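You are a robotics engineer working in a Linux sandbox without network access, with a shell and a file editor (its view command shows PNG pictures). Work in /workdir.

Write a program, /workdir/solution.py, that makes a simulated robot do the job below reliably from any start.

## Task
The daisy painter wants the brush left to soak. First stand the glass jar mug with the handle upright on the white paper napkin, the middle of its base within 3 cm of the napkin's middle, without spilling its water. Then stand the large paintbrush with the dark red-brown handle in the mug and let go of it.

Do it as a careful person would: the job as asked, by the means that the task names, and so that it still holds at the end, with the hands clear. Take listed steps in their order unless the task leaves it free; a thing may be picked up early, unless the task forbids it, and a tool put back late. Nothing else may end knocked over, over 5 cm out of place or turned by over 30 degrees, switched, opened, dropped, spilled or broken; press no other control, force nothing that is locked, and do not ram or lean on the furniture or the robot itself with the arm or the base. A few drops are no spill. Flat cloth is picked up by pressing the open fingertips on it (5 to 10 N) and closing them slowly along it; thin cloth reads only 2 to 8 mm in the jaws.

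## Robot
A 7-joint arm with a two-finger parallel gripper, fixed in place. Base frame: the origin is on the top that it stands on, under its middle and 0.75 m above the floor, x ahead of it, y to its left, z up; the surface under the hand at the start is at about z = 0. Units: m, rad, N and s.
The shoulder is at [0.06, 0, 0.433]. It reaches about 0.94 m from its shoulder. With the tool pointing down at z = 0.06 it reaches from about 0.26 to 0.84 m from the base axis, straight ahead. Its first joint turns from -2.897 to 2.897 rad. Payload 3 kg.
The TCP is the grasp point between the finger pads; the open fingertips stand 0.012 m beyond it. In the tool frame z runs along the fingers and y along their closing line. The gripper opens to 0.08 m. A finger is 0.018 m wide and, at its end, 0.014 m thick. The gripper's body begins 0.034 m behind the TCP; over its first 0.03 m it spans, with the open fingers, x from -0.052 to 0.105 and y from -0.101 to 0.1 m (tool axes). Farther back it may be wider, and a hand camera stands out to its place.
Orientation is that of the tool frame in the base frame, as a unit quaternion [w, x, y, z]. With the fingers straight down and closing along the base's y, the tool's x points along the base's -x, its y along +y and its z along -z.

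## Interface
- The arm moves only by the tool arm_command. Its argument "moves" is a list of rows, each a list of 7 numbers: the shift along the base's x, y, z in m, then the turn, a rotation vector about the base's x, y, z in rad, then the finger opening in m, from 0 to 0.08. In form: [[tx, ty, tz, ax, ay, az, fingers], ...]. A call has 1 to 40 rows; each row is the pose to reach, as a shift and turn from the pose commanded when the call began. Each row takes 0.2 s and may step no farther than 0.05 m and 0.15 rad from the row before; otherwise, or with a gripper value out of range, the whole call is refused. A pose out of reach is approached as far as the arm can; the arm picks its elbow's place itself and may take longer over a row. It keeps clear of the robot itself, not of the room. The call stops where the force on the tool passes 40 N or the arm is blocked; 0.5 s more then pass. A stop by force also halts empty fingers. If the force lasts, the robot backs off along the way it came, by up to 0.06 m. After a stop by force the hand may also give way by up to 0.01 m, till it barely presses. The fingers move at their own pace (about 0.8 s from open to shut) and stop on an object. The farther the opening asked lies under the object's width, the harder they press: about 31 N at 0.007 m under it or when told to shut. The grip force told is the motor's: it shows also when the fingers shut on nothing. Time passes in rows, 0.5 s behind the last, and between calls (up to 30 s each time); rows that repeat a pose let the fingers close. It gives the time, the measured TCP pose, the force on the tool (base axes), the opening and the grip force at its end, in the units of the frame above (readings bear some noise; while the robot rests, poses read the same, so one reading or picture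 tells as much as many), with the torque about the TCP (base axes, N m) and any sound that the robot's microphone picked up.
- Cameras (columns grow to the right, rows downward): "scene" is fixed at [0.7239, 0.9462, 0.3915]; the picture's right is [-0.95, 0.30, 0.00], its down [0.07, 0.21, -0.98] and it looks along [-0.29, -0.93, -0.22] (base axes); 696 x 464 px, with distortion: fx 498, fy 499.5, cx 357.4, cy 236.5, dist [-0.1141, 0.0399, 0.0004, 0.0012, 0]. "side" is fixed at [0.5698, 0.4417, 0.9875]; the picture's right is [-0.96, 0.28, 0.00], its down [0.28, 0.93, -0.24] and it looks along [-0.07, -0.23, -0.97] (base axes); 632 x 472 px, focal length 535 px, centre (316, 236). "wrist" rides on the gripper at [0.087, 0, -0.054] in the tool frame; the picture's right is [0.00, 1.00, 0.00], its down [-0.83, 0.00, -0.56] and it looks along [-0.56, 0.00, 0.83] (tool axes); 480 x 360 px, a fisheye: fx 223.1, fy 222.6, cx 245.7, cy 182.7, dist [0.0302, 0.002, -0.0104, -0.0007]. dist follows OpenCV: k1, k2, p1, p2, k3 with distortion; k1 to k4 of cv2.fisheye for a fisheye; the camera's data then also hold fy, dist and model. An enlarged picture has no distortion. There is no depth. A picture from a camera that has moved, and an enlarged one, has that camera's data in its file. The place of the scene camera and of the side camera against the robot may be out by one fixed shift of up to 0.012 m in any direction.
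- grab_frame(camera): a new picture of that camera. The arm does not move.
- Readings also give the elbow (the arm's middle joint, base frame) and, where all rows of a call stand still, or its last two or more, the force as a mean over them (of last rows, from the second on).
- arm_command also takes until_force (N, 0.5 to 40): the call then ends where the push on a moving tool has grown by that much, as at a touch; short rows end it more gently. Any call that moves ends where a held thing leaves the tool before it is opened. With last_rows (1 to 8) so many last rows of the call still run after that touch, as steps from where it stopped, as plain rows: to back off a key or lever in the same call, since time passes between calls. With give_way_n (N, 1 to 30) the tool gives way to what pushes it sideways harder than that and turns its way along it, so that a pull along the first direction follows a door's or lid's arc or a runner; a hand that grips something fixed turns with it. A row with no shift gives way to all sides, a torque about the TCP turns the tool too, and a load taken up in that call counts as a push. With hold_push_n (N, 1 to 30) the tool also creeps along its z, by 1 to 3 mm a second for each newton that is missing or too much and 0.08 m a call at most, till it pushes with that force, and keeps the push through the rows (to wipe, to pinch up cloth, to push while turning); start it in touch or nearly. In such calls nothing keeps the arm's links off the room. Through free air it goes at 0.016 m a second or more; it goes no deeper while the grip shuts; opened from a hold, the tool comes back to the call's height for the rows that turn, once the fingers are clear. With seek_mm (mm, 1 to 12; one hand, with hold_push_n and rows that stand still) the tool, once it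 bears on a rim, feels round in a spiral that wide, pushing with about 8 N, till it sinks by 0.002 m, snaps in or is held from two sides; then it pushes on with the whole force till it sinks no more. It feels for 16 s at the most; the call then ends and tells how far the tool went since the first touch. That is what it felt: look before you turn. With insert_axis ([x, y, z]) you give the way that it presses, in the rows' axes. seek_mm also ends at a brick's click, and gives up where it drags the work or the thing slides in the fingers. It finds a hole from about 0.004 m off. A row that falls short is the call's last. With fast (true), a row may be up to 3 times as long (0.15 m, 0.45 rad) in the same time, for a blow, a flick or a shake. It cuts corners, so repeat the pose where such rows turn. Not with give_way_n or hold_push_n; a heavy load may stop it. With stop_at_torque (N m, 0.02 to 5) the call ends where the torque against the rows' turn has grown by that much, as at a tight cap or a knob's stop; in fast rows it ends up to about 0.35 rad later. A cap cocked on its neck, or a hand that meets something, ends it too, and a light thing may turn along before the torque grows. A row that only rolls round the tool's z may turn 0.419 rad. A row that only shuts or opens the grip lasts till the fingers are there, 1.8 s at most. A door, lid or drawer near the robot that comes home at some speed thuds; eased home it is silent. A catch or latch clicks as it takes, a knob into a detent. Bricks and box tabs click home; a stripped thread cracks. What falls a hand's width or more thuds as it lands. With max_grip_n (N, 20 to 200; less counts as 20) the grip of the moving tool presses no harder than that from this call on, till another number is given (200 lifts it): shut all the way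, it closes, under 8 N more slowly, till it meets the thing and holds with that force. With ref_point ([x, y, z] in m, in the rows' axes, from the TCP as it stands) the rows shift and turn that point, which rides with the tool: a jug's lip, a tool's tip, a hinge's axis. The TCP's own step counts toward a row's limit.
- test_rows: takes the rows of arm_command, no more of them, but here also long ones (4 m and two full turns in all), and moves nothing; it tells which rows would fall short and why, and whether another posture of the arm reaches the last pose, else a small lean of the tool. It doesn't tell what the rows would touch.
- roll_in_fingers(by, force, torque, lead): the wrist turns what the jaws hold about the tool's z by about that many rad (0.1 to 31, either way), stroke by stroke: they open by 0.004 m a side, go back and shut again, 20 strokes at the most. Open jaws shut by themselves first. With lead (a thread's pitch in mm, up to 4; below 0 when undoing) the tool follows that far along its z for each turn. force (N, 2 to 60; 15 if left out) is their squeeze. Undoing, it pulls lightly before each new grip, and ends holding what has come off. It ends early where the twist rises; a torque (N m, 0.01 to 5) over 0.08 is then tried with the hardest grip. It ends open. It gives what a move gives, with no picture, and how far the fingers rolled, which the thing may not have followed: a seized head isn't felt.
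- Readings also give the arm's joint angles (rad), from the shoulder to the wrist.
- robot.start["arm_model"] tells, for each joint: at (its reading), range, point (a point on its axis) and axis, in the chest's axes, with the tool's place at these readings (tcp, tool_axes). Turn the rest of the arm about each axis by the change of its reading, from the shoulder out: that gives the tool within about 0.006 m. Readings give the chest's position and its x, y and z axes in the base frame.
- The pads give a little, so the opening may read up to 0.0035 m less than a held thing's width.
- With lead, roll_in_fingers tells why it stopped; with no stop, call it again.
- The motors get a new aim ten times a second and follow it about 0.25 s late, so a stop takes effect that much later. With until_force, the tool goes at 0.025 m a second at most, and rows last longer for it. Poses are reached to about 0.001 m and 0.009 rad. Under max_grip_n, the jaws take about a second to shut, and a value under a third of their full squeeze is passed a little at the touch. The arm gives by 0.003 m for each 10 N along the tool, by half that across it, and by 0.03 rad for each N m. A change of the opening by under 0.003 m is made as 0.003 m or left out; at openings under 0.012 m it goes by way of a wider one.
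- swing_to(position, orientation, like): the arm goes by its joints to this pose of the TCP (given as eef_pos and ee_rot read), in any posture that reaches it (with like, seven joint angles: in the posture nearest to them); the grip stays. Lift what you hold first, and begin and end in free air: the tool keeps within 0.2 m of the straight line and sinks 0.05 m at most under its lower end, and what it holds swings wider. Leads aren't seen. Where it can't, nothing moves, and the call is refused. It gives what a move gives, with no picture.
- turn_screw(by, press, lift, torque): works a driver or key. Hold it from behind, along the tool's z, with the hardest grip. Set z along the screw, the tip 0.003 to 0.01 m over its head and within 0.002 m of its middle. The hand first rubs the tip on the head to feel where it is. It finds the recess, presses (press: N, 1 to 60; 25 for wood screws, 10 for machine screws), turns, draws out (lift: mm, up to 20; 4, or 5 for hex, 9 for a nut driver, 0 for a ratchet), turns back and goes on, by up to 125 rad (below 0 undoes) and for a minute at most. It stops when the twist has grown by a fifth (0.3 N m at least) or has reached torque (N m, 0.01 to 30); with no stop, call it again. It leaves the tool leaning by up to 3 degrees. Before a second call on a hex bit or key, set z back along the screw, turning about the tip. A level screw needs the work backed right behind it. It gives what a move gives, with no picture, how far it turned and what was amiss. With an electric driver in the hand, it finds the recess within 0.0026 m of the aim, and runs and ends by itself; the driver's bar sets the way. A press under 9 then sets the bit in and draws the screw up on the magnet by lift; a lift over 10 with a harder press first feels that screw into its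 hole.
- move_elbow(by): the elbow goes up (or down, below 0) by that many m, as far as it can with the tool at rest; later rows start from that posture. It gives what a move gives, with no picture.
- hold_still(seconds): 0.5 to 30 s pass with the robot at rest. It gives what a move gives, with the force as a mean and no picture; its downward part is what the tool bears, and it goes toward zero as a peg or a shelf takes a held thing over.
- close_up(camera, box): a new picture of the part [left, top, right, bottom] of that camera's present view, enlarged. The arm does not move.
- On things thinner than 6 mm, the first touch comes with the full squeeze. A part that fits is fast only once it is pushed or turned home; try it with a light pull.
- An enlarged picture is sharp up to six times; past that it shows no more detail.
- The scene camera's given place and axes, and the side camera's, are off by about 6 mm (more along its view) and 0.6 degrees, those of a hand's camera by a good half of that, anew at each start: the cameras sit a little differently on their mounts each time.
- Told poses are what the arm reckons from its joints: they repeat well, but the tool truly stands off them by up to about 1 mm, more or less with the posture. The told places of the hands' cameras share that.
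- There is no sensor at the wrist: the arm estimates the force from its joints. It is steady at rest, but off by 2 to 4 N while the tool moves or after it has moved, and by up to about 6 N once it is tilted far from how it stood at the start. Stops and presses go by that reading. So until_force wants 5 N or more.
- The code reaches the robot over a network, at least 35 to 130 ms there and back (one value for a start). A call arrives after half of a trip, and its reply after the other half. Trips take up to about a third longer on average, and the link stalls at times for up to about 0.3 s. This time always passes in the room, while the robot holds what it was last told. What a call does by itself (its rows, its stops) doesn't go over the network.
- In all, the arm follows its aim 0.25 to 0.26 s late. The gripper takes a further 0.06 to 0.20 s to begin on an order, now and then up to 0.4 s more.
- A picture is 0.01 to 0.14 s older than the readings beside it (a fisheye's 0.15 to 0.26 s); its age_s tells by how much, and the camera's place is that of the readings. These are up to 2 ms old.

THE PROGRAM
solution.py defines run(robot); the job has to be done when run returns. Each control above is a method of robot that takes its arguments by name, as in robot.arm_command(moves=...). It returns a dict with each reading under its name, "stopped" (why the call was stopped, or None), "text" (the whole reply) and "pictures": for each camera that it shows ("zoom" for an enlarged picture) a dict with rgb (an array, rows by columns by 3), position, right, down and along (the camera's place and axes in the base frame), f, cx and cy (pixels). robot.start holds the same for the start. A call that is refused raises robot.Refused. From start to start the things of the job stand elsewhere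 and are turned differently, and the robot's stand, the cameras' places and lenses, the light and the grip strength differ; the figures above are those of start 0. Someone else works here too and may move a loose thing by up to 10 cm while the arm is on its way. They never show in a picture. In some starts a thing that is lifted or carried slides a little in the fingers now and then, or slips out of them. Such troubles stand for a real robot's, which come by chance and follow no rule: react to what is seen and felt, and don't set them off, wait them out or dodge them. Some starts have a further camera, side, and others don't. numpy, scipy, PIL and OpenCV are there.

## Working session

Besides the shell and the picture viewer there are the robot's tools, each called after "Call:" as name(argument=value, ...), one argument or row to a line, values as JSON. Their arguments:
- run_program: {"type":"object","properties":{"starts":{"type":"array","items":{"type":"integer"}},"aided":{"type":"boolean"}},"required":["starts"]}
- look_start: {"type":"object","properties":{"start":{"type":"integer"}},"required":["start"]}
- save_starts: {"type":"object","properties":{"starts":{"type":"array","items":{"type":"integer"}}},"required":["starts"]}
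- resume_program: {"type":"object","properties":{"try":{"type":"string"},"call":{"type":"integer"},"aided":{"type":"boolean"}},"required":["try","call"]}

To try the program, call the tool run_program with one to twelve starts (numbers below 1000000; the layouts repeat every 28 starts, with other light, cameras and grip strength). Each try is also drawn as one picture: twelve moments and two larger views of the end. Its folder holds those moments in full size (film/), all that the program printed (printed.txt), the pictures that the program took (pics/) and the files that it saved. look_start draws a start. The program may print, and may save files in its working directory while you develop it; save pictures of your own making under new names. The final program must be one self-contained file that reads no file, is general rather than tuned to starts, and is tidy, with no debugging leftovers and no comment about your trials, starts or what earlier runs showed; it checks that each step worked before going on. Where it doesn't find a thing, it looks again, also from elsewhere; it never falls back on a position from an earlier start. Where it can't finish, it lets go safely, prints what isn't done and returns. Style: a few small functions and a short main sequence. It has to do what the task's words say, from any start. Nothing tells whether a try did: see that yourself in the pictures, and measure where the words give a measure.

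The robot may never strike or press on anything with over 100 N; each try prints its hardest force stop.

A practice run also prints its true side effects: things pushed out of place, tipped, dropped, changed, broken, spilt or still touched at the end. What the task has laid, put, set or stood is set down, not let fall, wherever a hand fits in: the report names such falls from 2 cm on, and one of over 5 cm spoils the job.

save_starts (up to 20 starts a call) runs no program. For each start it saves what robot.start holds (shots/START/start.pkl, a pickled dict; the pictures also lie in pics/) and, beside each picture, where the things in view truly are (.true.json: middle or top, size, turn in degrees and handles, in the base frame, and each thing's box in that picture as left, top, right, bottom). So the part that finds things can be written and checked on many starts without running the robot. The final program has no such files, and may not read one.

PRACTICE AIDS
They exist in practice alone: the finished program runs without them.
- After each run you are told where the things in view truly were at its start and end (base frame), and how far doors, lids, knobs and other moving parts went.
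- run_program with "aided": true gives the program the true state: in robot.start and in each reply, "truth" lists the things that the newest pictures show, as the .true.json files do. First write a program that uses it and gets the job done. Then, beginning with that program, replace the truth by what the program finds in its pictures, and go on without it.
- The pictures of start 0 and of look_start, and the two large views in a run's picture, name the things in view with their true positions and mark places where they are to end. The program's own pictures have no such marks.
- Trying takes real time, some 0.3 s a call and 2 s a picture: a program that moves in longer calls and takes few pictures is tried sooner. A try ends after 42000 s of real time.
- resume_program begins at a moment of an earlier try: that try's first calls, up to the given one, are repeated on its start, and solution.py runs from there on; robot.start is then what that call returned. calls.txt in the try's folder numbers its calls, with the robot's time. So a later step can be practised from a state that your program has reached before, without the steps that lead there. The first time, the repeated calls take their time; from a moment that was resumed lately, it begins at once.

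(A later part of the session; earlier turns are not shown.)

```bash
cd /workdir && cat -n dev/final.py | sed -n 1,330p
```

```text
     1	"""Stands the jar mug on the napkin, then stands the large paintbrush in the mug.
     2	
     3	Everything is found with the wrist camera. Lengths are in metres, angles in radians.
     4	"""
     5	import cv2
     6	import numpy as np
     7	from scipy.spatial.transform import Rotation
     8	
     9	UP = np.array([0.0, 0.0, 1.0])
    10	LEVEL = np.array([1.0, 1.0, 0.0])
    11	
    12	WIDE, NARROW = 0.08, 0.018              # finger openings for the mug and for the brush
    13	PADS = np.array([0.009, 0.0, 0.0024])   # middle of the pads' camera side, tool frame
    14	PAD_SPAN = 0.0982                       # between the pads' outer edges when wide open
    15	NEAREST = 0.37                          # the hand can't rise or sink closer to the base
    16	SAFE_HEIGHT = 0.26                      # of the hand when it crosses the desk
    17	CLOSE_VIEW, WIDE_VIEW = 0.34, 0.52      # camera heights
    18	
    19	WATER_HEIGHT, NECK_HEIGHT, RIM_HEIGHT, RIM_RADIUS = 0.08, 0.11, 0.1165, 0.0287
    20	CARRY_HEIGHT = 0.027                    # of the mug's base: just over the flat things
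    21	BRUSH_LENGTH, HANDLE_LENGTH, BRUSH_RADIUS = 0.2275, 0.172, 0.005
    22	PINCH_AT, GRIP_AT = 0.017, 0.072        # from the end of the handle
    23	TRIES = 8
    24	
    25	
    26	class Unfinished(Exception):
    27	    """The job can't be completed."""
    28	
    29	
    30	# Geometry
    31	
    32	def heading(angle):
    33	    return np.array([np.cos(angle), np.sin(angle), 0.0])
    34	
    35	
    36	def azimuth(vector):
    37	    return np.arctan2(vector[1], vector[0])
    38	
    39	
    40	def wrap(angle):
    41	    return (angle + np.pi) % (2 * np.pi) - np.pi
    42	
    43	
    44	def unit(vector):
    45	    return vector / (np.linalg.norm(vector, axis=-1, keepdims=True) + 1e-12)
    46	
    47	
    48	def distance(a, b=0.0):
    49	    """Horizontal distance, from the base if only one point is given."""
    50	    return np.linalg.norm((a - b) * LEVEL, axis=-1)
    51	
    52	
    53	def outside(point, height):
    54	    """The point at that height, moved out to where the hand can rise and sink."""
    55	    return max(distance(point), NEAREST) * heading(azimuth(point)) + height * UP
    56	
    57	
    58	def tool_rotation(yaw, pitch):
    59	    """Fingers down with the camera side towards yaw; pitch raises the camera side."""
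    60	    return Rotation.from_euler("ZXY", [yaw, np.pi, pitch])
    61	
    62	
    63	def wrist_turn(point, yaw):
    64	    """How far the wrist stands from the middle of its range for this place and yaw."""
    65	    return wrap(yaw - azimuth(point) - 1.25 * np.pi)
    66	
    67	
    68	def mesh(half, step):
    69	    ticks = np.arange(-round(half / step), round(half / step) + 1) * step
    70	    return np.meshgrid(ticks, ticks, indexing="ij")
    71	
    72	
    73	def level_grid(centre, half, step):
    74	    x, y = mesh(half, step)
    75	    return centre + np.dstack([x, y, 0 * x])
    76	
    77	
    78	# Pictures
    79	
    80	def tones(rgb):
    81	    """Redness, yellowness and lightness on a log scale."""
    82	    red, green, blue = np.moveaxis(np.log(rgb.astype(np.float32) + 4), -1, 0)
    83	    return np.dstack([red - green, green - blue, green])
    84	
    85	
    86	def desk_tone(rgb):
    87	    """The commonest warm tone in the picture."""
    88	    pixels = tones(cv2.blur(rgb, (5, 5)))[::3, ::3].reshape(-1, 3)
    89	    warm = (pixels[:, 0] > 0.02) & (pixels[:, 1] > 0.22) & (pixels[:, 2] > 3.5)
    90	    pixels = pixels[warm] if warm.any() else pixels
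    91	    tone = np.median(pixels, axis=0)
    92	    for _ in range(5):
    93	        spread = np.abs((pixels - tone) / [0.04, 0.08, 0.6]).max(axis=1)
    94	        tone = np.median(pixels[spread <= max(1, spread.min())], axis=0)
    95	    return tone
    96	
    97	
    98	class View:
    99	    """A fisheye picture with tones relative to the desk, which cancels light and colour cast."""
   100	
   101	    def __init__(self, camera):
   102	        self.camera, self.position = camera, np.array(camera["position"])
   103	        self.tones = tones(camera["rgb"]) - desk_tone(camera["rgb"])
   104	
   105	    def at(self, points):
   106	        """The three tones seen at a 2-D array of points; NaN outside the picture."""
   107	        camera = self.camera
   108	        axes = np.c_[camera["right"], camera["down"], camera["along"]]
   109	        x, y, z = np.moveaxis((points - self.position) @ axes, -1, 0)
   110	        off_axis = np.hypot(x, y) + 1e-9
   111	        angle = np.arctan2(off_axis, z)
   112	        scale = angle * np.polyval([*camera["dist"][::-1], 1], angle ** 2) / off_axis
   113	        column = np.float32(np.where(angle < 1.05, camera["f"] * scale * x + camera["cx"], -9))
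   114	        row = np.float32(camera["fy"] * scale * y + camera["cy"])
   115	        seen = cv2.remap(self.tones, column, row, cv2.INTER_LINEAR, borderValue=(np.nan,) * 3)
   116	        return np.moveaxis(seen, -1, 0)
   117	
   118	
   119	def near(value, wanted, spread):
   120	    return np.exp(-0.5 * ((value - wanted) / spread) ** 2)
   121	
   122	
   123	def contrast(layer, inside, around, other_layer=None):
   124	    """Everywhere: the mean of a layer under one mask, less its (or another's) mean under a second."""
   125	    def mean(values, mask):
   126	        return cv2.filter2D(np.float32(np.nan_to_num(values)), -1, np.float32(mask / mask.sum()),
   127	                            borderType=cv2.BORDER_CONSTANT)
   128	    return mean(layer, inside) - mean(layer if other_layer is None else other_layer, around)
   129	
   130	
   131	def peak(score, points):
   132	    index = np.unravel_index(score.argmax(), score.shape)
   133	    return score[index], points[index]
   134	
   135	
   136	def best(candidates):
   137	    return max(candidates, key=lambda candidate: candidate[0])
   138	
   139	
   140	def camera_shift(view, pos, rot):
   141	    """The camera's mounting error in the tool frame, from where the open finger pads appear."""
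   142	    u, v = mesh(0.01, 0.00025)
   143	    pad = (u < 0) & (u > -0.003) & (abs(v) < 0.0066)
   144	    border = (abs(u) < 0.003) & (abs(v) < 0.009) & ~pad
   145	    u, v = mesh(0.02, 0.00025)
   146	    edges = []
   147	    for side in (-1, 1):
   148	        points = PADS + np.dstack([0 * u, side * (PAD_SPAN / 2 + u), v])
   149	        score = contrast(view.at(pos + points @ rot.as_matrix().T)[2], border, pad)
   150	        edges.append(peak(score * (np.maximum(abs(u), abs(v)) < 0.01), points)[1])
   151	    told = rot.inv().apply(view.position - pos)
   152	    return PADS - PAD_SPAN / (edges[1] - edges[0])[1] * (np.mean(edges, axis=0) - told) - told
   153	
   154	
   155	# Finding things. Each find_ function gives a score of up to about 1 and a place on the desk.
   156	
   157	def find_napkin(view, half):
   158	    """A cream square with little that is pale around it."""
   159	    points = level_grid(view.position * LEVEL + 0.004 * UP, half, 0.003)
   160	    red, yellow, light = view.at(points)
   161	    cream = near(red, -0.15, 0.05) * near(yellow, -0.23, 0.08) * (light > 0.15)
   162	    pale = (yellow < -0.12) & (light > 0.1)
   163	    x, y = mesh(0.08, 0.003)
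   164	    squares = [np.maximum(abs(x * c + y * s), abs(y * c - x * s))
   165	               for c, s, _ in map(heading, np.arange(8) * np.pi / 16)]
   166	    return best(peak(contrast(cream, square < 0.042, abs(square - 0.0515) < 0.0045, pale), points * LEVEL)
   167	                for square in squares)
   168	
   169	
   170	def find_mug(view, half):
   171	    """The disc of murky green painting water."""
   172	    points = level_grid(view.position * LEVEL + WATER_HEIGHT * UP, half, 0.002)
   173	    red, yellow, light = view.at(points)
   174	    murky = near(yellow, 0.08, 0.1) * (abs(red + 0.16) < 0.11) * (light > -0.4)
   175	    radius = np.hypot(*mesh(0.05, 0.002))
   176	    return peak(contrast(murky, radius < 0.028, abs(radius - 0.045) < 0.005), points * LEVEL)
   177	
   178	
   179	def find_handle(view, half):
   180	    """A long, thin, dark red line; its direction comes as a third value."""
   181	    points = level_grid(view.position * LEVEL + BRUSH_RADIUS * UP, half, 0.002)
   182	    paint = dark_red(view, points)
   183	    x, y = mesh(HANDLE_LENGTH / 2, 0.002)
   184	    lines = []
   185	    for way in map(heading, np.arange(60) * np.pi / 60):
   186	        within = abs(x * way[0] + y * way[1]) < HANDLE_LENGTH / 2
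   187	        across = abs(y * way[0] - x * way[1])
   188	        score = contrast(paint, within & (across < 0.0035), within & (abs(across - 0.011) < 0.002))
   189	        lines.append((*peak(score, points), way))
   190	    return best(lines)
   191	
   192	
   193	def dark_red(view, points):
   194	    red, yellow, light = view.at(points)
   195	    return np.nan_to_num(np.clip((red - 0.5 * yellow - 0.04) / 0.12, 0, 1)
   196	                         * np.clip((-light - red - 0.15) / 0.3, 0, 1))
   197	
   198	
   199	def rim_foot(view, mug):
   200	    """Where the mug's base is, height included, from the dark ring of its rim in a slanted view."""
   201	    radius = abs(np.hypot(*mesh(0.032, 0.0005)) - RIM_RADIUS)
   202	    close = np.hypot(*mesh(0.062, 0.0005)) < 0.03
   203	    rings = []
   204	    for foot in np.arange(0, 0.02, 0.003):
   205	        points = level_grid(mug * LEVEL + (RIM_HEIGHT + foot) * UP, 0.062, 0.0005)
   206	        light = np.nan_to_num(view.at(points)[2])
   207	        thin_dark = np.clip(cv2.GaussianBlur(light, (0, 0), 4) - light, -0.15, 0.15)
   208	        rings.append(peak(close * contrast(thin_dark, radius < 0.0008, radius < 0.003), points))
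   209	    return best(rings)[1] - RIM_HEIGHT * UP
   210	
   211	
   212	def stands_on_paper(view, mug):
   213	    """White paper shines through all of the water."""
   214	    red, _, light = view.at(level_grid(mug + WATER_HEIGHT * UP, 0.016, 0.002))
   215	    return np.mean((red < -0.145) | (light > 0.03)) > 0.85
   216	
   217	
   218	def handle_score(view, ends, ways, across, length):
   219	    """How well the outline of the handle's first part matches, for each of many poses."""
   220	    def paint(along, aside):
   221	        axis = ends[:, None] + along[:, None] * ways[:, None]
   222	        return dark_red(view, axis + np.reshape(aside, (-1, 1)) * across).mean(axis=1)
   223	    along, cap = np.linspace(0.003, length, 30), np.linspace(0, 0.006, 12)
   224	    radius = np.interp(along, [0, 0.02, 0.06, 0.12], [0.0032, 0.0037, 0.0043, 0.0052])
   225	    sides = [paint(along, k * radius) - paint(along, (k + np.sign(k)) * radius)
   226	             for k in (-0.95, -0.75, -0.5, 0.5, 0.75, 0.95)]
   227	    caps = [paint(cap, aside) - paint(-cap, aside) for aside in (-0.002, 0.0, 0.002)]
   228	    return 0.7 * np.mean(sides, axis=0) + 0.3 * np.mean(caps, axis=0)
   229	
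   230	
   231	def fit_handle(view, end, way, length):
   232	    """Refines a guess of the handle's end and direction; gives score, end and direction."""
   233	    across = unit(np.cross(UP, way))
   234	    random, pair = np.random.default_rng(0), np.array([end, end + length * way])
   235	    for spread in 0.005 * 0.7 ** np.arange(8):
   236	        pairs = pair + random.normal(0, spread, (300, 2, 2)) @ [way, across]
   237	        score = handle_score(view, pairs[:, 0], unit(pairs[:, 1] - pairs[:, 0]), across, length)
   238	        pair = pairs[np.argsort(score)[-10:]].mean(axis=0)
   239	    return score.max(), pair[0], unit(pair[1] - pair[0])
   240	
   241	
   242	def brush_pose(view, middle, line):
   243	    """The handle's end and the direction to the bristles, which follow a bright ferrule."""
   244	    poses = []
   245	    for way in (line, -line):
   246	        score, end, way = fit_handle(view, middle - HANDLE_LENGTH / 2 * way, way, 0.16)
   247	        along = HANDLE_LENGTH + np.linspace([0.004, 0.032], [0.026, 0.045], 10).T
   248	        ferrule, bristles = np.nan_to_num(view.at(end + along[..., None] * way)[2]).clip(-1, 0).mean(axis=1)
   249	        poses.append((score + 0.4 * (ferrule - bristles), end, way))
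   250	    return best(poses)[1:]
   251	
   252	
   253	def bare_desk(view, spot, way, side):
   254	    """Whether there is room for a finger on that side of the handle."""
   255	    along, aside = np.meshgrid(np.linspace(-0.012, 0.012, 12), np.linspace(0.012, 0.028, 12))
   256	    red, yellow, _ = view.at(spot + along[..., None] * way + aside[..., None] * side)
   257	    return np.mean((abs(red) < 0.1) & (abs(yellow) < 0.17)) > 0.8
   258	
   259	
   260	def handle_in_mug(view, mug):
   261	    """Whether a dark red handle leans out over the mug's rim."""
   262	    rise = np.linspace(0.015, 0.08, 20)[:, None]
   263	    lines = [mug + RIM_HEIGHT * UP + 0.022 * way + rise * (UP + lean * way)
   264	             for way in map(heading, np.arange(72) * np.pi / 36) for lean in (0.2, 0.3, 0.4, 0.5)]
   265	    return dark_red(view, np.array(lines)).mean(axis=1).max() > 0.7
   266	
   267	
   268	# The arm
   269	
   270	class Arm:
   271	    def __init__(self, robot):
   272	        self.robot, self.opening = robot, WIDE
   273	        self.read(robot.start)
   274	        start = View(robot.start["pictures"]["wrist"])
   275	        self.camera = self.rot.inv().apply(start.position - self.pos)
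   276	        self.shifts = [camera_shift(start, self.pos, self.rot)]
   277	        self.last_seen = {}
   278	
   279	    def read(self, state):
   280	        self.pos, self.width = np.array(state["eef_pos"]), state["gripper_width"]
   281	        self.rot = Rotation.from_quat(np.roll(state["ee_rot"], -1))
   282	        x, y, z = self.rot.as_matrix().T
   283	        self.yaw, self.pitch = azimuth(np.cross(UP, y)), np.arctan2(x[2], -z[2])
   284	        return not state.get("stopped")
   285	
   286	    def move(self, pos, yaw=None, pitch=None, speed=0.2, **options):
   287	        """A smooth move round the base; tells whether it arrived without a stop."""
   288	        def polar(point, yaw, pitch):
   289	            return np.array([distance(point), azimuth(point), point[2], wrist_turn(point, yaw), pitch])
   290	        start = polar(self.pos, self.yaw, self.pitch)
   291	        change = polar(pos, self.yaw if yaw is None else yaw, self.pitch if pitch is None else pitch) - start
   292	        length = np.linalg.norm(change[:3] * [1, max(start[0], distance(pos)), 1])
   293	        turn = np.hypot(change[1] + change[3], change[4])
   294	        count = int(max(length / (0.2 * speed), turn / (0.45 * speed))) + 2
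   295	        share = np.arange(1, count + 1) / count
   296	        share -= (0.2 if speed >= 0.2 else 0.5) * np.sin(2 * np.pi * share) / (2 * np.pi)
   297	        path = [(r * heading(a) + z * UP, tool_rotation(a + turn + 1.25 * np.pi, pitch))
   298	                for r, a, z, turn, pitch in start + share[:, None] * change]
   299	        for first in range(0, count, 39):
   300	            rows = [[*(point - self.pos), *(rot * self.rot.inv()).as_rotvec(), self.opening]
   301	                    for point, rot in path[first:first + 39]]
   302	            if not self.read(self.robot.arm_command(moves=np.array(rows + rows[-1:]).tolist(), **options)):
   303	                return False
   304	        return np.linalg.norm(self.pos - pos) < 0.006
   305	
   306	    def travel(self, pos, yaw, pitch):
   307	        """Up, across and down; tells whether it arrived."""
   308	        height = max(self.pos[2], pos[2], SAFE_HEIGHT)
   309	        legs = [(outside(self.pos, z), self.yaw, self.pitch) for z in (max(self.pos[2], 0.1), height)]
   310	        legs += [(outside(pos, z), yaw, pitch) for z in (height, max(pos[2], 0.1))] + [(pos, yaw, pitch)]
   311	        for point, yaw, pitch in legs:
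   312	            there = np.linalg.norm(point - self.pos) < 0.003 and abs(wrap(yaw - self.yaw)) + abs(pitch - self.pitch) < 0.03
   313	            if not there and not self.move(point, yaw, pitch):
   314	                return False
   315	        return True
   316	
   317	    def touch_down(self, pos, force):
   318	        return self.move(pos, speed=0.05, until_force=force)
   319	
   320	    def grip(self, opening):
   321	        self.opening = opening
   322	        self.read(self.robot.arm_command(moves=[[0, 0, 0, 0, 0, 0, opening]] * 2))
   323	        return self.width
   324	
   325	    def look(self):
   326	        view = View(self.robot.grab_frame(camera="wrist")["pictures"]["wrist"])
   327	        if self.width > WIDE - 0.001:
   328	            self.shifts.append(camera_shift(view, self.pos, self.rot))
   329	        view.position += self.rot.apply(np.median(self.shifts, axis=0))
   330	        return view
```

```bash
cd /workdir && cat -n dev/final.py | sed -n 330,700p; cat dev/shim.py
```

```text
   330	        return view
   331	
   332	    def look_down(self, point, height):
   333	        """A view from straight above the point."""
   334	        yaw, pitch = azimuth(point) - np.pi / 2, 0.4
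   335	        self.travel(outside(point, height) - tool_rotation(yaw, pitch).apply(self.camera), yaw, pitch)
   336	        return self.look()
   337	
   338	
   339	# Searching
   340	
   341	def guesses(arm, find, least):
   342	    """Where the thing was last seen, then what wide views round the base suggest."""
   343	    if find in arm.last_seen:
   344	        yield arm.last_seen[find]
   345	    for reach in (0.48, 0.4):
   346	        for angle in sorted(np.arange(-3, 4) * 0.6, key=lambda a: abs(a - azimuth(arm.pos) - 0.2)):
   347	            score, place = find(arm.look_down(reach * heading(angle), WIDE_VIEW), 0.42)[:2]
   348	            if score > least and distance(place) < 0.86:
   349	                yield place
   350	
   351	
   352	def locate(arm, find, name, glimpse, sure):
   353	    """Finds a thing and measures it from straight above; gives the view and what find gives."""
   354	    for place in guesses(arm, find, glimpse):
   355	        for _ in range(3):
   356	            view = arm.look_down(place, CLOSE_VIEW)
   357	            score, *found = find(view, 0.26)
   358	            if score < glimpse:
   359	                break
   360	            place = found[0]
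   361	            if score > sure and distance(outside(place, 0), view.position) < 0.04:
   362	                arm.last_seen[find] = place
   363	                return view, *found
   364	    raise Unfinished(f"the {name} was not found")
   365	
   366	
   367	# The mug
   368	
   369	def grasp_mug(arm, mug, side):
   370	    """Takes the mug by its neck from above, the fingers closing along side."""
   371	    yaw = min(azimuth(side) + np.array([-0.5, 0.5]) * np.pi, key=lambda yaw: abs(wrist_turn(mug, yaw)))
   372	    if not arm.travel(mug + (NECK_HEIGHT + 0.045) * UP, yaw, 0.0):
   373	        return False
   374	    foot = rim_foot(arm.look(), mug)
   375	    if distance(foot, mug) > 0.011:
   376	        return False
   377	    neck = (mug + foot * LEVEL) / 2 + (foot[2] + NECK_HEIGHT) * UP
   378	    arm.move(neck * LEVEL + arm.pos[2] * UP)
   379	    arm.touch_down(neck, 8)
   380	    if arm.pos[2] < neck[2] + 0.008 and abs(arm.grip(0.0) - 2 * RIM_RADIUS - 0.004) < 0.006:
   381	        return True
   382	    arm.grip(WIDE)
   383	    return False
   384	
   385	
   386	def carry_mug(arm, napkin, side):
   387	    """Carries the mug low and slowly, looks for the napkin once more beside it, and sets it down."""
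   388	    def carry(point):
   389	        return arm.move(point * LEVEL + (NECK_HEIGHT + CARRY_HEIGHT) * UP, speed=0.04)
   390	    origin = arm.pos
   391	    if carry(origin) and carry(napkin + 0.125 * side):
   392	        score, napkin = find_napkin(arm.look(), 0.3)
   393	        if score > 0.6:
   394	            arm.last_seen[find_napkin] = napkin
   395	        carry(napkin if score > 0.6 else origin)
   396	    set_down(arm, NECK_HEIGHT - 0.006, WIDE)
   397	    arm.last_seen[find_mug] = arm.pos * LEVEL
   398	
   399	
   400	def set_down(arm, lowest, opening):
   401	    """Lowers what is held till it rests, lets go and rises; empty fingers rise first."""
   402	    if arm.width > 0.003:
   403	        for _ in range(2):
   404	            if arm.pos[2] > lowest + 0.012:
   405	                arm.touch_down(arm.pos * LEVEL + lowest * UP, 8)
   406	        arm.grip(opening)
   407	    arm.move(arm.pos + 0.04 * UP)
   408	    arm.grip(WIDE)
   409	
   410	
   411	def stand_mug_on_napkin(arm):
   412	    """Gives the mug's place once it is seen to stand on the middle of the napkin."""
   413	    for _ in range(TRIES):
   414	        mug, napkin = arm.last_seen.get(find_mug), arm.last_seen.get(find_napkin)
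   415	        if mug is None or distance(mug, napkin) > 0.1:
   416	            _, napkin = locate(arm, find_napkin, "napkin", 0.5, 0.6)
   417	        view, mug = locate(arm, find_mug, "mug", 0.38, 0.62)
   418	        if distance(mug, napkin) < 0.02 and stands_on_paper(view, mug):
   419	            return mug
   420	        side = unit(mug - napkin if distance(mug, napkin) > 0.1 else -napkin)
   421	        if grasp_mug(arm, mug, side):
   422	            carry_mug(arm, napkin, side)
   423	    raise Unfinished("the mug does not stand on the napkin, and the brush is not in it")
   424	
   425	
   426	# The brush
   427	
   428	def hover(arm, end, way, along):
   429	    """Brings the fingers over the handle and measures that spot again from close by."""
   430	    spot = end + along * way
   431	    inward = np.clip(5 * (0.33 - distance(spot)), 0, 0.35) * (way @ unit(spot))
   432	    arm.grip(NARROW)
   433	    if arm.travel(spot * LEVEL + 0.042 * UP, azimuth(-way), inward):
   434	        score, end, way = fit_handle(arm.look(), end, way, 0.09)
   435	        if score > 0.4:
   436	            return (end + along * way) * LEVEL
   437	    return None
   438	
   439	
   440	def pull_brush_clear(arm, end, way, free_side):
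   441	    """Pinches the thin end, where a finger fits beside it, and slides the brush to the free side."""
   442	    spot, offset = hover(arm, end, way, PINCH_AT), 0.005
   443	    for _ in range(0 if spot is None else 4):
   444	        arm.move(spot + offset * free_side + 0.034 * UP, speed=0.05)
   445	        arm.touch_down(spot + offset * free_side + 0.013 * UP, 7)
   446	        if arm.pos[2] < 0.0165:
   447	            if arm.grip(0.0) > 0.003:
   448	                arm.move(arm.pos + 0.022 * free_side + 0.0005 * UP, speed=0.05)
   449	            arm.grip(NARROW)
   450	            break
   451	        landed_on_neighbour = arm.pos[2] > 0.023
   452	        offset += 0.0013 if landed_on_neighbour else -0.001
   453	    arm.move(arm.pos * LEVEL + 0.045 * UP)
   454	
   455	
   456	def grasp_brush(arm, mug):
   457	    """Takes the brush by its handle; gives the handle's end and direction, or None."""
   458	    for _ in range(3):
   459	        view, middle, line = locate(arm, find_handle, "brush", 0.55, 0.62)
   460	        end, way = brush_pose(view, middle, line)
   461	        spot, across = end + GRIP_AT * way, np.cross(UP, way)
   462	        if distance(spot, mug) < 0.16:
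   463	            raise Unfinished("the brush lies too close to the mug to be picked up")
   464	        free = [side for side in (across, -across) if bare_desk(view, spot, way, side)]
   465	        if len(free) != 1:
   466	            break
   467	        pull_brush_clear(arm, end, way, free[0])
   468	    spot = hover(arm, end, way, GRIP_AT)
   469	    if spot is not None:
   470	        arm.move(spot + 0.034 * UP, speed=0.05)
   471	        arm.touch_down(spot + 0.0105 * UP, 6)
   472	        if 0.005 < arm.grip(0.0) < 0.012:
   473	            return fit_handle(arm.look(), arm.pos + 0.007 * -UP - GRIP_AT * way, way, 0.045)[1], way
   474	        arm.grip(NARROW)
   475	    return None
   476	
   477	
   478	def insert_brush(arm, mug, end, way):
   479	    """Stands the held brush in the mug and lets go; False if it slips or the mug has moved."""
   480	    lean, to_tool = arm.pitch, arm.rot.inv()
   481	    end, way = to_tool.apply(end - arm.pos), to_tool.apply(way)
   482	    yaw = azimuth(mug) - np.pi / 4
   483	
   484	    def tip_to(height, aside, pitch, **options):
   485	        tip = tool_rotation(yaw, lean + pitch).apply((end + BRUSH_LENGTH * way) * [1, 0, 1])
   486	        return arm.move(mug + height * UP - aside * heading(yaw) - tip, yaw, lean + pitch, **options)
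   487	
   488	    def mug_in_place():
   489	        score, place = find_mug(arm.look(), 0.2)
   490	        return score > 0.38 and distance(place, mug) < 0.015
   491	
   492	    def brush_in_place():
   493	        expected = arm.pos + arm.rot.apply(end)
   494	        score, seen, _ = fit_handle(arm.look(), expected, arm.rot.apply(way), 0.045)
   495	        return score < 0.3 or np.linalg.norm(seen - expected) < 0.0055
   496	
   497	    beside = mug + 0.07 * heading(yaw + np.pi / 2)
   498	    if not (arm.move(arm.pos + 0.05 * UP, speed=0.05) and arm.travel(beside + SAFE_HEIGHT * UP, yaw, lean)
   499	            and arm.move(beside + 0.36 * UP, yaw, lean + 0.6) and mug_in_place()
   500	            and tip_to(0.15, 0.006, 1.4) and brush_in_place()):
   501	        return False
   502	    tip_to(0.016, 0.018, 1.4, speed=0.08, until_force=8)
   503	    if arm.width < 0.003 or arm.pos[2] > BRUSH_LENGTH - GRIP_AT + 0.04:
   504	        tip_to(0.16, 0.006, 1.4, speed=0.08)
   505	        return False
   506	    tip_to(0.016, 0.02, 1.25, speed=0.08, until_force=8)
   507	    arm.grip(0.05)
   508	    arm.move(arm.pos - arm.rot.apply([0, 0, 0.08]) + 0.03 * UP)
   509	    return True
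   510	
   511	
   512	def stand_brush_in_mug(arm, mug):
   513	    """One try with the brush; tells whether it is then seen standing in the mug."""
   514	    held = grasp_brush(arm, mug)
   515	    if held is None:
   516	        return False
   517	    origin, yaw, pitch = arm.pos, arm.yaw, arm.pitch
   518	    if not insert_brush(arm, mug, *held):
   519	        if arm.pitch > pitch + 0.3:
   520	            arm.move(arm.pos * LEVEL + 0.36 * UP, pitch=pitch + 0.6)
   521	        if arm.width > 0.003:
   522	            arm.travel(origin + 0.03 * UP, yaw, pitch)
   523	            set_down(arm, origin[2], NARROW)
   524	            return False
   525	        if distance(arm.pos, mug) > 0.1:
   526	            return False
   527	    arm.move(arm.pos * LEVEL + 0.34 * UP, pitch=0.9)
   528	    return handle_in_mug(arm.look(), mug) or handle_in_mug(arm.look_down(0.8 * mug, 0.42), mug)
   529	
   530	
   531	def run(robot):
   532	    arm = Arm(robot)
   533	    try:
   534	        for _ in range(TRIES):
   535	            mug = stand_mug_on_napkin(arm)
   536	            if stand_brush_in_mug(arm, mug):
   537	                return
   538	        raise Unfinished("the brush does not stand in the mug")
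   539	    except (Unfinished, robot.Refused) as reason:
   540	        if arm.opening == 0 and arm.width > 0.003:
   541	            set_down(arm, 0.012, WIDE)
   542	        arm.move(outside(arm.pos, max(arm.pos[2], SAFE_HEIGHT)))
   543	        print("Not done:", reason)


import pickle as _pickle, sys as _sys
_run = run
def _fmt(v):
    if isinstance(v, (tuple, list)): return "(" + ", ".join(_fmt(x) for x in v) + ")"
    if isinstance(v, np.ndarray): return str(np.round(v, 4).tolist())
    if isinstance(v, (float, np.floating)): return f"{v:.3f}"
    if isinstance(v, (View, Arm)): return "."
    return getattr(v, "__name__", str(v))
def run(robot):
    out = open("trace.txt", "w"); log = []; last = [robot.start]
    def say(*a): out.write(" ".join(map(str, a)) + "\n"); out.flush()
    class Proxy:
        start = robot.start; Refused = robot.Refused
        def arm_command(self, **k):
            s = last[0] = robot.arm_command(**k)
            say(f"  {s['time_s']:.1f} mv n{len(k['moves'])}", s["eef_pos"], "F", s["contact_force"], "w", s["gripper_width"], "ff", s["finger_force"], s["stopped"] or "", s.get("heard") or "")
            return s
        def grab_frame(self, **k):
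            s = robot.grab_frame(**k); p = last[0]; f = _sys._getframe(2)
            tag = f.f_code.co_name if f.f_code.co_name != "look_down" else f.f_back.f_code.co_name
            log.append(dict(tag=tag, cam=s["pictures"]["wrist"], truth=s.get("truth"), pos=np.array(p["eef_pos"]), rot=Rotation.from_quat(np.roll(p["ee_rot"], -1)).as_matrix(), width=p["gripper_width"]))
            say("look", len(log) - 1, tag, *[f"{t['name'][-5:]}{t['centre']}{t.get('yaw', '')}" for t in s.get("truth") or [] if t["name"] in ("glass jar mug", "paper napkin", "large round paintbrush")])
            return s
    G = globals()
    def spy(name):
        f = G[name]
        def g(*a, **k):
            r = f(*a, **k); say(" ", name, "->", _fmt(r)); return r
        g.__name__ = name; G[name] = g
    for n in "find_napkin find_mug find_handle rim_foot stands_on_paper fit_handle brush_pose bare_desk handle_in_mug grasp_mug hover grasp_brush insert_brush stand_brush_in_mug stand_mug_on_napkin".split():
        if n in G and not getattr(G[n], "_spied", 0): spy(n); G[n]._spied = 1
    try: _run(Proxy())
    finally: _pickle.dump(log, open("log.pkl", "wb"))
```

```bash
cd /workdir && ls runs/ | tail -20; ls runs/011_start16; cut -c1-200 runs/011_start15/trace.txt
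```

```text
008_start3
008_start4
008_start5
008_start8
009_start3
009_start4
010_start10
010_start12
010_start13
010_start14
010_start21
010_start27
010_start6
010_start7
010_start8
010_start9
011_start15
011_start16
011_start17
011_start36
calls.txt
film
film.png
log.pkl
pics
printed.txt
solution.py
trace.txt
  1.4 mv n4 [0.4396, 0.125, 0.4381] F [-0.1, -0.5, 0.9] w 0.08 ff 0.1  
  7.4 mv n27 [0.3631, 0.3198, 0.4379] F [0.4, 1.2, 0.6] w 0.08 ff 0.2  
look 0 guesses r mug[0.548, 0.055, 0.059]0.0 apkin[0.387, 0.405, 0.003] brush[0.546, 0.186, 0.005]178.0
  find_napkin -> (0.754, [0.3913, 0.4049, 0.0])
  9.4 mv n6 [0.3482, 0.4462, 0.4379] F [0.7, 0.6, 0.4] w 0.08 ff 0.1  
  11.3 mv n7 [0.3491, 0.4462, 0.2575] F [1.7, -0.5, 1.4] w 0.08 ff 0.0  
look 1 locate r mug[0.548, 0.055, 0.059]0.0 apkin[0.387, 0.405, 0.003] brush[0.546, 0.186, 0.005]178.0
  find_napkin -> (0.783, [0.39, 0.4066, 0.0])
  13.4 mv n7 [0.3493, 0.4455, 0.4383] F [-0.1, 1.9, 0.5] w 0.08 ff 0.1  
  15.8 mv n9 [0.1188, 0.4697, 0.4376] F [2.1, 2.4, 0.2] w 0.08 ff 0.0  
look 2 guesses r mug[0.548, 0.055, 0.059]0.0 apkin[0.387, 0.405, 0.003] brush[0.546, 0.186, 0.005]178.0
  find_mug -> (0.088, [0.365, 0.2902, 0.0])
  18.5 mv n10 [0.3633, 0.3195, 0.4375] F [1.3, 2.3, 0.2] w 0.08 ff 0.1  
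look 3 guesses r mug[0.548, 0.055, 0.059]0.0 apkin[0.387, 0.405, 0.003] brush[0.546, 0.186, 0.005]178.0
  find_mug -> (0.553, [0.5352, 0.0519, 0.0])
  21.2 mv n10 [0.5292, 0.1108, 0.4375] F [-0.4, 2.2, 0.4] w 0.08 ff 0.0  
  23.2 mv n7 [0.5302, 0.1108, 0.2574] F [-0.3, 1.4, 0.2] w 0.08 ff 0.0  
look 4 locate r mug[0.548, 0.055, 0.059]0.0 apkin[0.387, 0.405, 0.003] brush[0.546, 0.186, 0.005]178.0
  find_mug -> (0.973, [0.5331, 0.0542, 0.0])
  27.3 mv n17 [0.5326, 0.0543, 0.2604] F [-0.4, 1.9, 1.4] w 0.08 ff 0.0  
  28.8 mv n5 [0.533, 0.0547, 0.1549] F [0.4, 1.2, 1.0] w 0.08 ff 0.0  
look 5 grasp_mug r mug[0.548, 0.055, 0.059]0.0 apkin[0.387, 0.405, 0.003] brush[0.546, 0.186, 0.005]178.0
  rim_foot -> [0.5311, 0.0542, 0.0]
  30.2 mv n3 [0.5322, 0.054, 0.1548] F [0.6, 1.3, 0.8] w 0.08 ff 0.0  
  32.8 mv n7 [0.5318, 0.0537, 0.1104] F [1.6, 0.4, 1.5] w 0.08 ff 0.0  
  34.7 mv n2 [0.532, 0.0547, 0.1108] F [1.1, 1.2, 1.2] w 0.0616 ff 25.8  
  grasp_mug -> True
  36.4 mv n6 [0.5322, 0.0544, 0.1369] F [1.2, 0.4, -6.1] w 0.0616 ff 26.5  
  44.0 mv n35 [0.4367, 0.2904, 0.1369] F [2.1, 0.5, -4.8] w 0.0616 ff 25.9  
look 6 carry_mug r mug[0.454, 0.29, 0.085]0.0 apkin[0.387, 0.405, 0.003] brush[0.546, 0.186, 0.005]178.0
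  find_napkin -> (0.823, [0.3897, 0.4088, 0.0])
  48.6 mv n19 [0.3891, 0.409, 0.1366] F [0.0, 0.1, -5.3] w 0.0616 ff 26.0  
  50.5 mv n6 [0.3901, 0.4097, 0.1148] F [0.4, 1.7, -1.9] w 0.0616 ff 26.2 stopped in row 5: the force on the tool changed by as much as was asked; the commanded pose now lies on the row's line, as far
  51.9 mv n2 [0.3901, 0.4091, 0.1142] F [0.6, 1.3, 0.7] w 0.0796 ff 0.1  
  53.3 mv n4 [0.3899, 0.4091, 0.1541] F [0.3, 0.1, 0.2] w 0.0796 ff 0.1  
  54.3 mv n2 [0.39, 0.409, 0.1539] F [0.3, 0.1, 0.2] w 0.0796 ff 0.0  
  55.9 mv n5 [0.3897, 0.4086, 0.2605] F [-0.5, 0.9, -0.7] w 0.0796 ff 0.0  
  61.4 mv n25 [0.3472, 0.4508, 0.2602] F [1.4, 1.5, -0.1] w 0.0796 ff 0.1  
look 7 locate r mug[0.407, 0.408, 0.063]0.0 apkin[0.389, 0.402, 0.003] brush[0.546, 0.186, 0.005]178.0
  find_mug -> (0.965, [0.3907, 0.4081, 0.0])
  stands_on_paper -> True
  stand_mug_on_napkin -> [0.3907, 0.4081, 0.0]
  63.5 mv n7 [0.3473, 0.4505, 0.4371] F [-0.4, 1.7, 1.4] w 0.0796 ff 0.1  
  65.9 mv n9 [0.1188, 0.4684, 0.4378] F [2.0, 1.6, 1.2] w 0.0796 ff 0.1  
look 8 guesses r mug[0.407, 0.408, 0.063]0.0 apkin[0.389, 0.402, 0.003] brush[0.546, 0.186, 0.005]178.0
  find_handle -> (0.392, [0.091, 0.2487, 0.005], [0.1564, 0.9877, 0.0])
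  70.0 mv n10 [0.3636, 0.3201, 0.4379] F [0.9, 2.0, 0.2] w 0.0796 ff 0.0  
look 9 guesses r mug[0.407, 0.408, 0.063]0.0 apkin[0.389, 0.402, 0.003] brush[0.546, 0.186, 0.005]178.0
  find_handle -> (0.916, [0.5773, 0.1856, 0.005], [-0.9986, 0.0523, 0.0])
  73.6 mv n8 [0.5588, 0.242, 0.4376] F [0.6, 2.2, 1.7] w 0.0796 ff 0.0  
  75.6 mv n7 [0.5589, 0.2425, 0.2576] F [0.2, 2.2, 2.7] w 0.0796 ff 0.0  
look 10 locate r mug[0.407, 0.408, 0.063]0.0 apkin[0.389, 0.402, 0.003] brush[0.546, 0.186, 0.005]178.0
  find_handle -> (0.820, [0.5769, 0.1835, 0.005], [1.0, 0.0, 0.0])
  fit_handle -> (0.677, [0.4914, 0.1853, 0.005], [0.9999, -0.0153, 0.0])
  fit_handle -> (0.897, [0.6612, 0.1803, 0.005], [-0.9986, 0.0536, 0.0])
  brush_pose -> ([0.6612, 0.1803, 0.005], [-0.9986, 0.0536, 0.0])
  bare_desk -> True
  bare_desk -> False
  77.8 mv n2 [0.5589, 0.2425, 0.2578] F [0.2, 2.2, 2.6] w 0.0183 ff 0.1  
  81.8 mv n17 [0.6441, 0.1815, 0.2606] F [1.1, 1.6, -0.7] w 0.0183 ff 0.0  
  83.7 mv n7 [0.6441, 0.1808, 0.1001] F [0.5, 2.1, -0.3] w 0.0183 ff 0.0  
  85.1 mv n4 [0.6445, 0.1816, 0.0417] F [0.4, 0.5, 1.9] w 0.0183 ff 0.0  
look 11 hover r mug[0.407, 0.408, 0.063]0.0 apkin[0.389, 0.402, 0.003] brush[0.546, 0.186, 0.005]178.0
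  fit_handle -> (0.780, [0.6626, 0.181, 0.005], [-0.9984, 0.0569, 0.0])
  hover -> [0.6456, 0.182, 0.0]
  86.4 mv n3 [0.6451, 0.1769, 0.0341] F [0.2, 1.1, 2.2] w 0.0183 ff 0.0  
  88.2 mv n5 [0.6455, 0.177, 0.0133] F [-1.1, 1.6, 3.2] w 0.0183 ff 0.0  
  89.5 mv n2 [0.6455, 0.177, 0.0134] F [-1.1, 1.7, 3.4] w 0.0059 ff 25.8  
  91.1 mv n5 [0.6445, 0.155, 0.0133] F [0.4, 0.7, 0.0] w 0.0059 ff 25.7  
  92.3 mv n2 [0.6445, 0.1549, 0.0133] F [0.5, 0.7, 0.0] w 0.0179 ff 0.0  
  93.5 mv n3 [0.645, 0.1548, 0.0452] F [0.7, 1.1, 0.7] w 0.0179 ff 0.1  
  94.8 mv n4 [0.6442, 0.155, 0.0996] F [0.1, 0.8, -0.5] w 0.0179 ff 0.0  
  96.8 mv n7 [0.645, 0.1546, 0.2608] F [0.3, 1.3, 1.0] w 0.0179 ff 0.0  
  100.8 mv n17 [0.5593, 0.2405, 0.2599] F [0.5, 1.6, 0.7] w 0.0179 ff 0.0  
look 12 locate r mug[0.407, 0.408, 0.063]0.0 apkin[0.389, 0.402, 0.003] brush[0.544, 0.16, 0.005]177.0
  find_handle -> (0.843, [0.5732, 0.1577, 0.005], [-0.9986, 0.0523, 0.0])
  fit_handle -> (0.868, [0.6596, 0.153, 0.005], [-0.9978, 0.0668, 0.0])
  fit_handle -> (0.674, [0.49, 0.1615, 0.005], [0.9994, -0.0349, 0.0])
  brush_pose -> ([0.6596, 0.153, 0.005], [-0.9978, 0.0668, 0.0])
  bare_desk -> True
  bare_desk -> True
  102.3 mv n2 [0.5593, 0.2404, 0.2599] F [0.5, 1.7, 0.7] w 0.0179 ff 0.0  
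  106.1 mv n16 [0.5875, 0.1576, 0.2594] F [0.5, 1.3, 0.0] w 0.0179 ff 0.0  
  107.9 mv n6 [0.5874, 0.1577, 0.1003] F [1.2, -0.2, 1.1] w 0.0179 ff 0.0  
  109.2 mv n4 [0.5881, 0.1578, 0.0419] F [0.5, -0.5, 0.8] w 0.0179 ff 0.1  
look 13 hover r mug[0.407, 0.408, 0.063]0.0 apkin[0.389, 0.402, 0.003] brush[0.544, 0.16, 0.005]177.0
  fit_handle -> (0.880, [0.6589, 0.1535, 0.005], [-0.9977, 0.0674, 0.0])
  hover -> [0.5871, 0.1584, 0.0]
  110.5 mv n3 [0.5871, 0.1586, 0.034] F [0.1, 0.8, 1.6] w 0.0179 ff 0.1  
  112.3 mv n5 [0.5866, 0.1579, 0.0122] F [-0.8, 1.3, 0.1] w 0.0179 ff 0.0 stopped in row 5: the force on the tool passed its limit at 40 N (the readings are from after the stop); the commanded pose is
  113.5 mv n2 [0.5866, 0.1579, 0.0122] F [-0.8, 1.3, 0.3] w 0.0086 ff 26.0  
look 14 grasp_brush r mug[0.407, 0.408, 0.063]0.0 apkin[0.389, 0.402, 0.003] brush[0.544, 0.16, 0.005]176.0
  fit_handle -> (0.871, [0.6594, 0.1528, 0.0052], [-0.998, 0.0637, 0.0])
  grasp_brush -> ([0.6594, 0.1528, 0.0052], [-0.9978, 0.0668, 0.0])
  115.7 mv n7 [0.5866, 0.1582, 0.062] F [0.1, 0.1, -0.2] w 0.0086 ff 25.9  
  116.8 mv n3 [0.5864, 0.1581, 0.1006] F [0.2, -0.1, 0.8] w 0.0086 ff 25.5  
  118.6 mv n6 [0.5871, 0.1587, 0.2599] F [-0.6, 0.9, 0.6] w 0.0086 ff 25.5  
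  121.6 mv n12 [0.389, 0.4771, 0.2596] F [0.3, 1.2, 1.0] w 0.0086 ff 26.3  
  123.9 mv n9 [0.3892, 0.4792, 0.3608] F [1.6, 0.8, -0.6] w 0.0086 ff 25.9  
look 15 mug_in_place r mug[0.407, 0.408, 0.063]0.0 apkin[0.389, 0.402, 0.003] brush[0.358, 0.478, 0.331]-179.0
  find_mug -> (0.858, [0.3879, 0.4057, 0.0])
  126.8 mv n11 [0.4038, 0.4083, 0.3032] F [0.7, 4.0, 1.9] w 0.0086 ff 26.1  
look 16 brush_in_place r mug[0.407, 0.408, 0.063]0.0 apkin[0.389, 0.402, 0.003] brush[0.404, 0.408, 0.26]-178.0
  fit_handle -> (0.805, [0.4225, 0.4094, 0.3701], [-0.1702, -0.0316, -0.9849])
  133.1 mv n11 [0.3923, 0.4075, 0.1696] F [1.1, 1.5, 3.3] w 0.0086 ff 25.4  
  135.1 mv n7 [0.4124, 0.4086, 0.165] F [0.5, 1.2, 2.3] w 0.0086 ff 26.1  
  136.4 mv n2 [0.4122, 0.4085, 0.1648] F [0.5, 1.3, 2.5] w 0.0499 ff 0.0  
  138.0 mv n5 [0.3369, 0.4071, 0.2197] F [3.0, 2.6, 1.6] w 0.0499 ff 0.0  
  insert_brush -> True
  139.8 mv n6 [0.3368, 0.407, 0.3403] F [0.5, 2.7, 0.5] w 0.0499 ff 0.0  
look 17 stand_brush_in_mug r mug[0.407, 0.408, 0.063]0.0 apkin[0.389, 0.402, 0.003] brush[0.407, 0.407, 0.111]-179.0
  handle_in_mug -> True
  stand_brush_in_mug -> True
```

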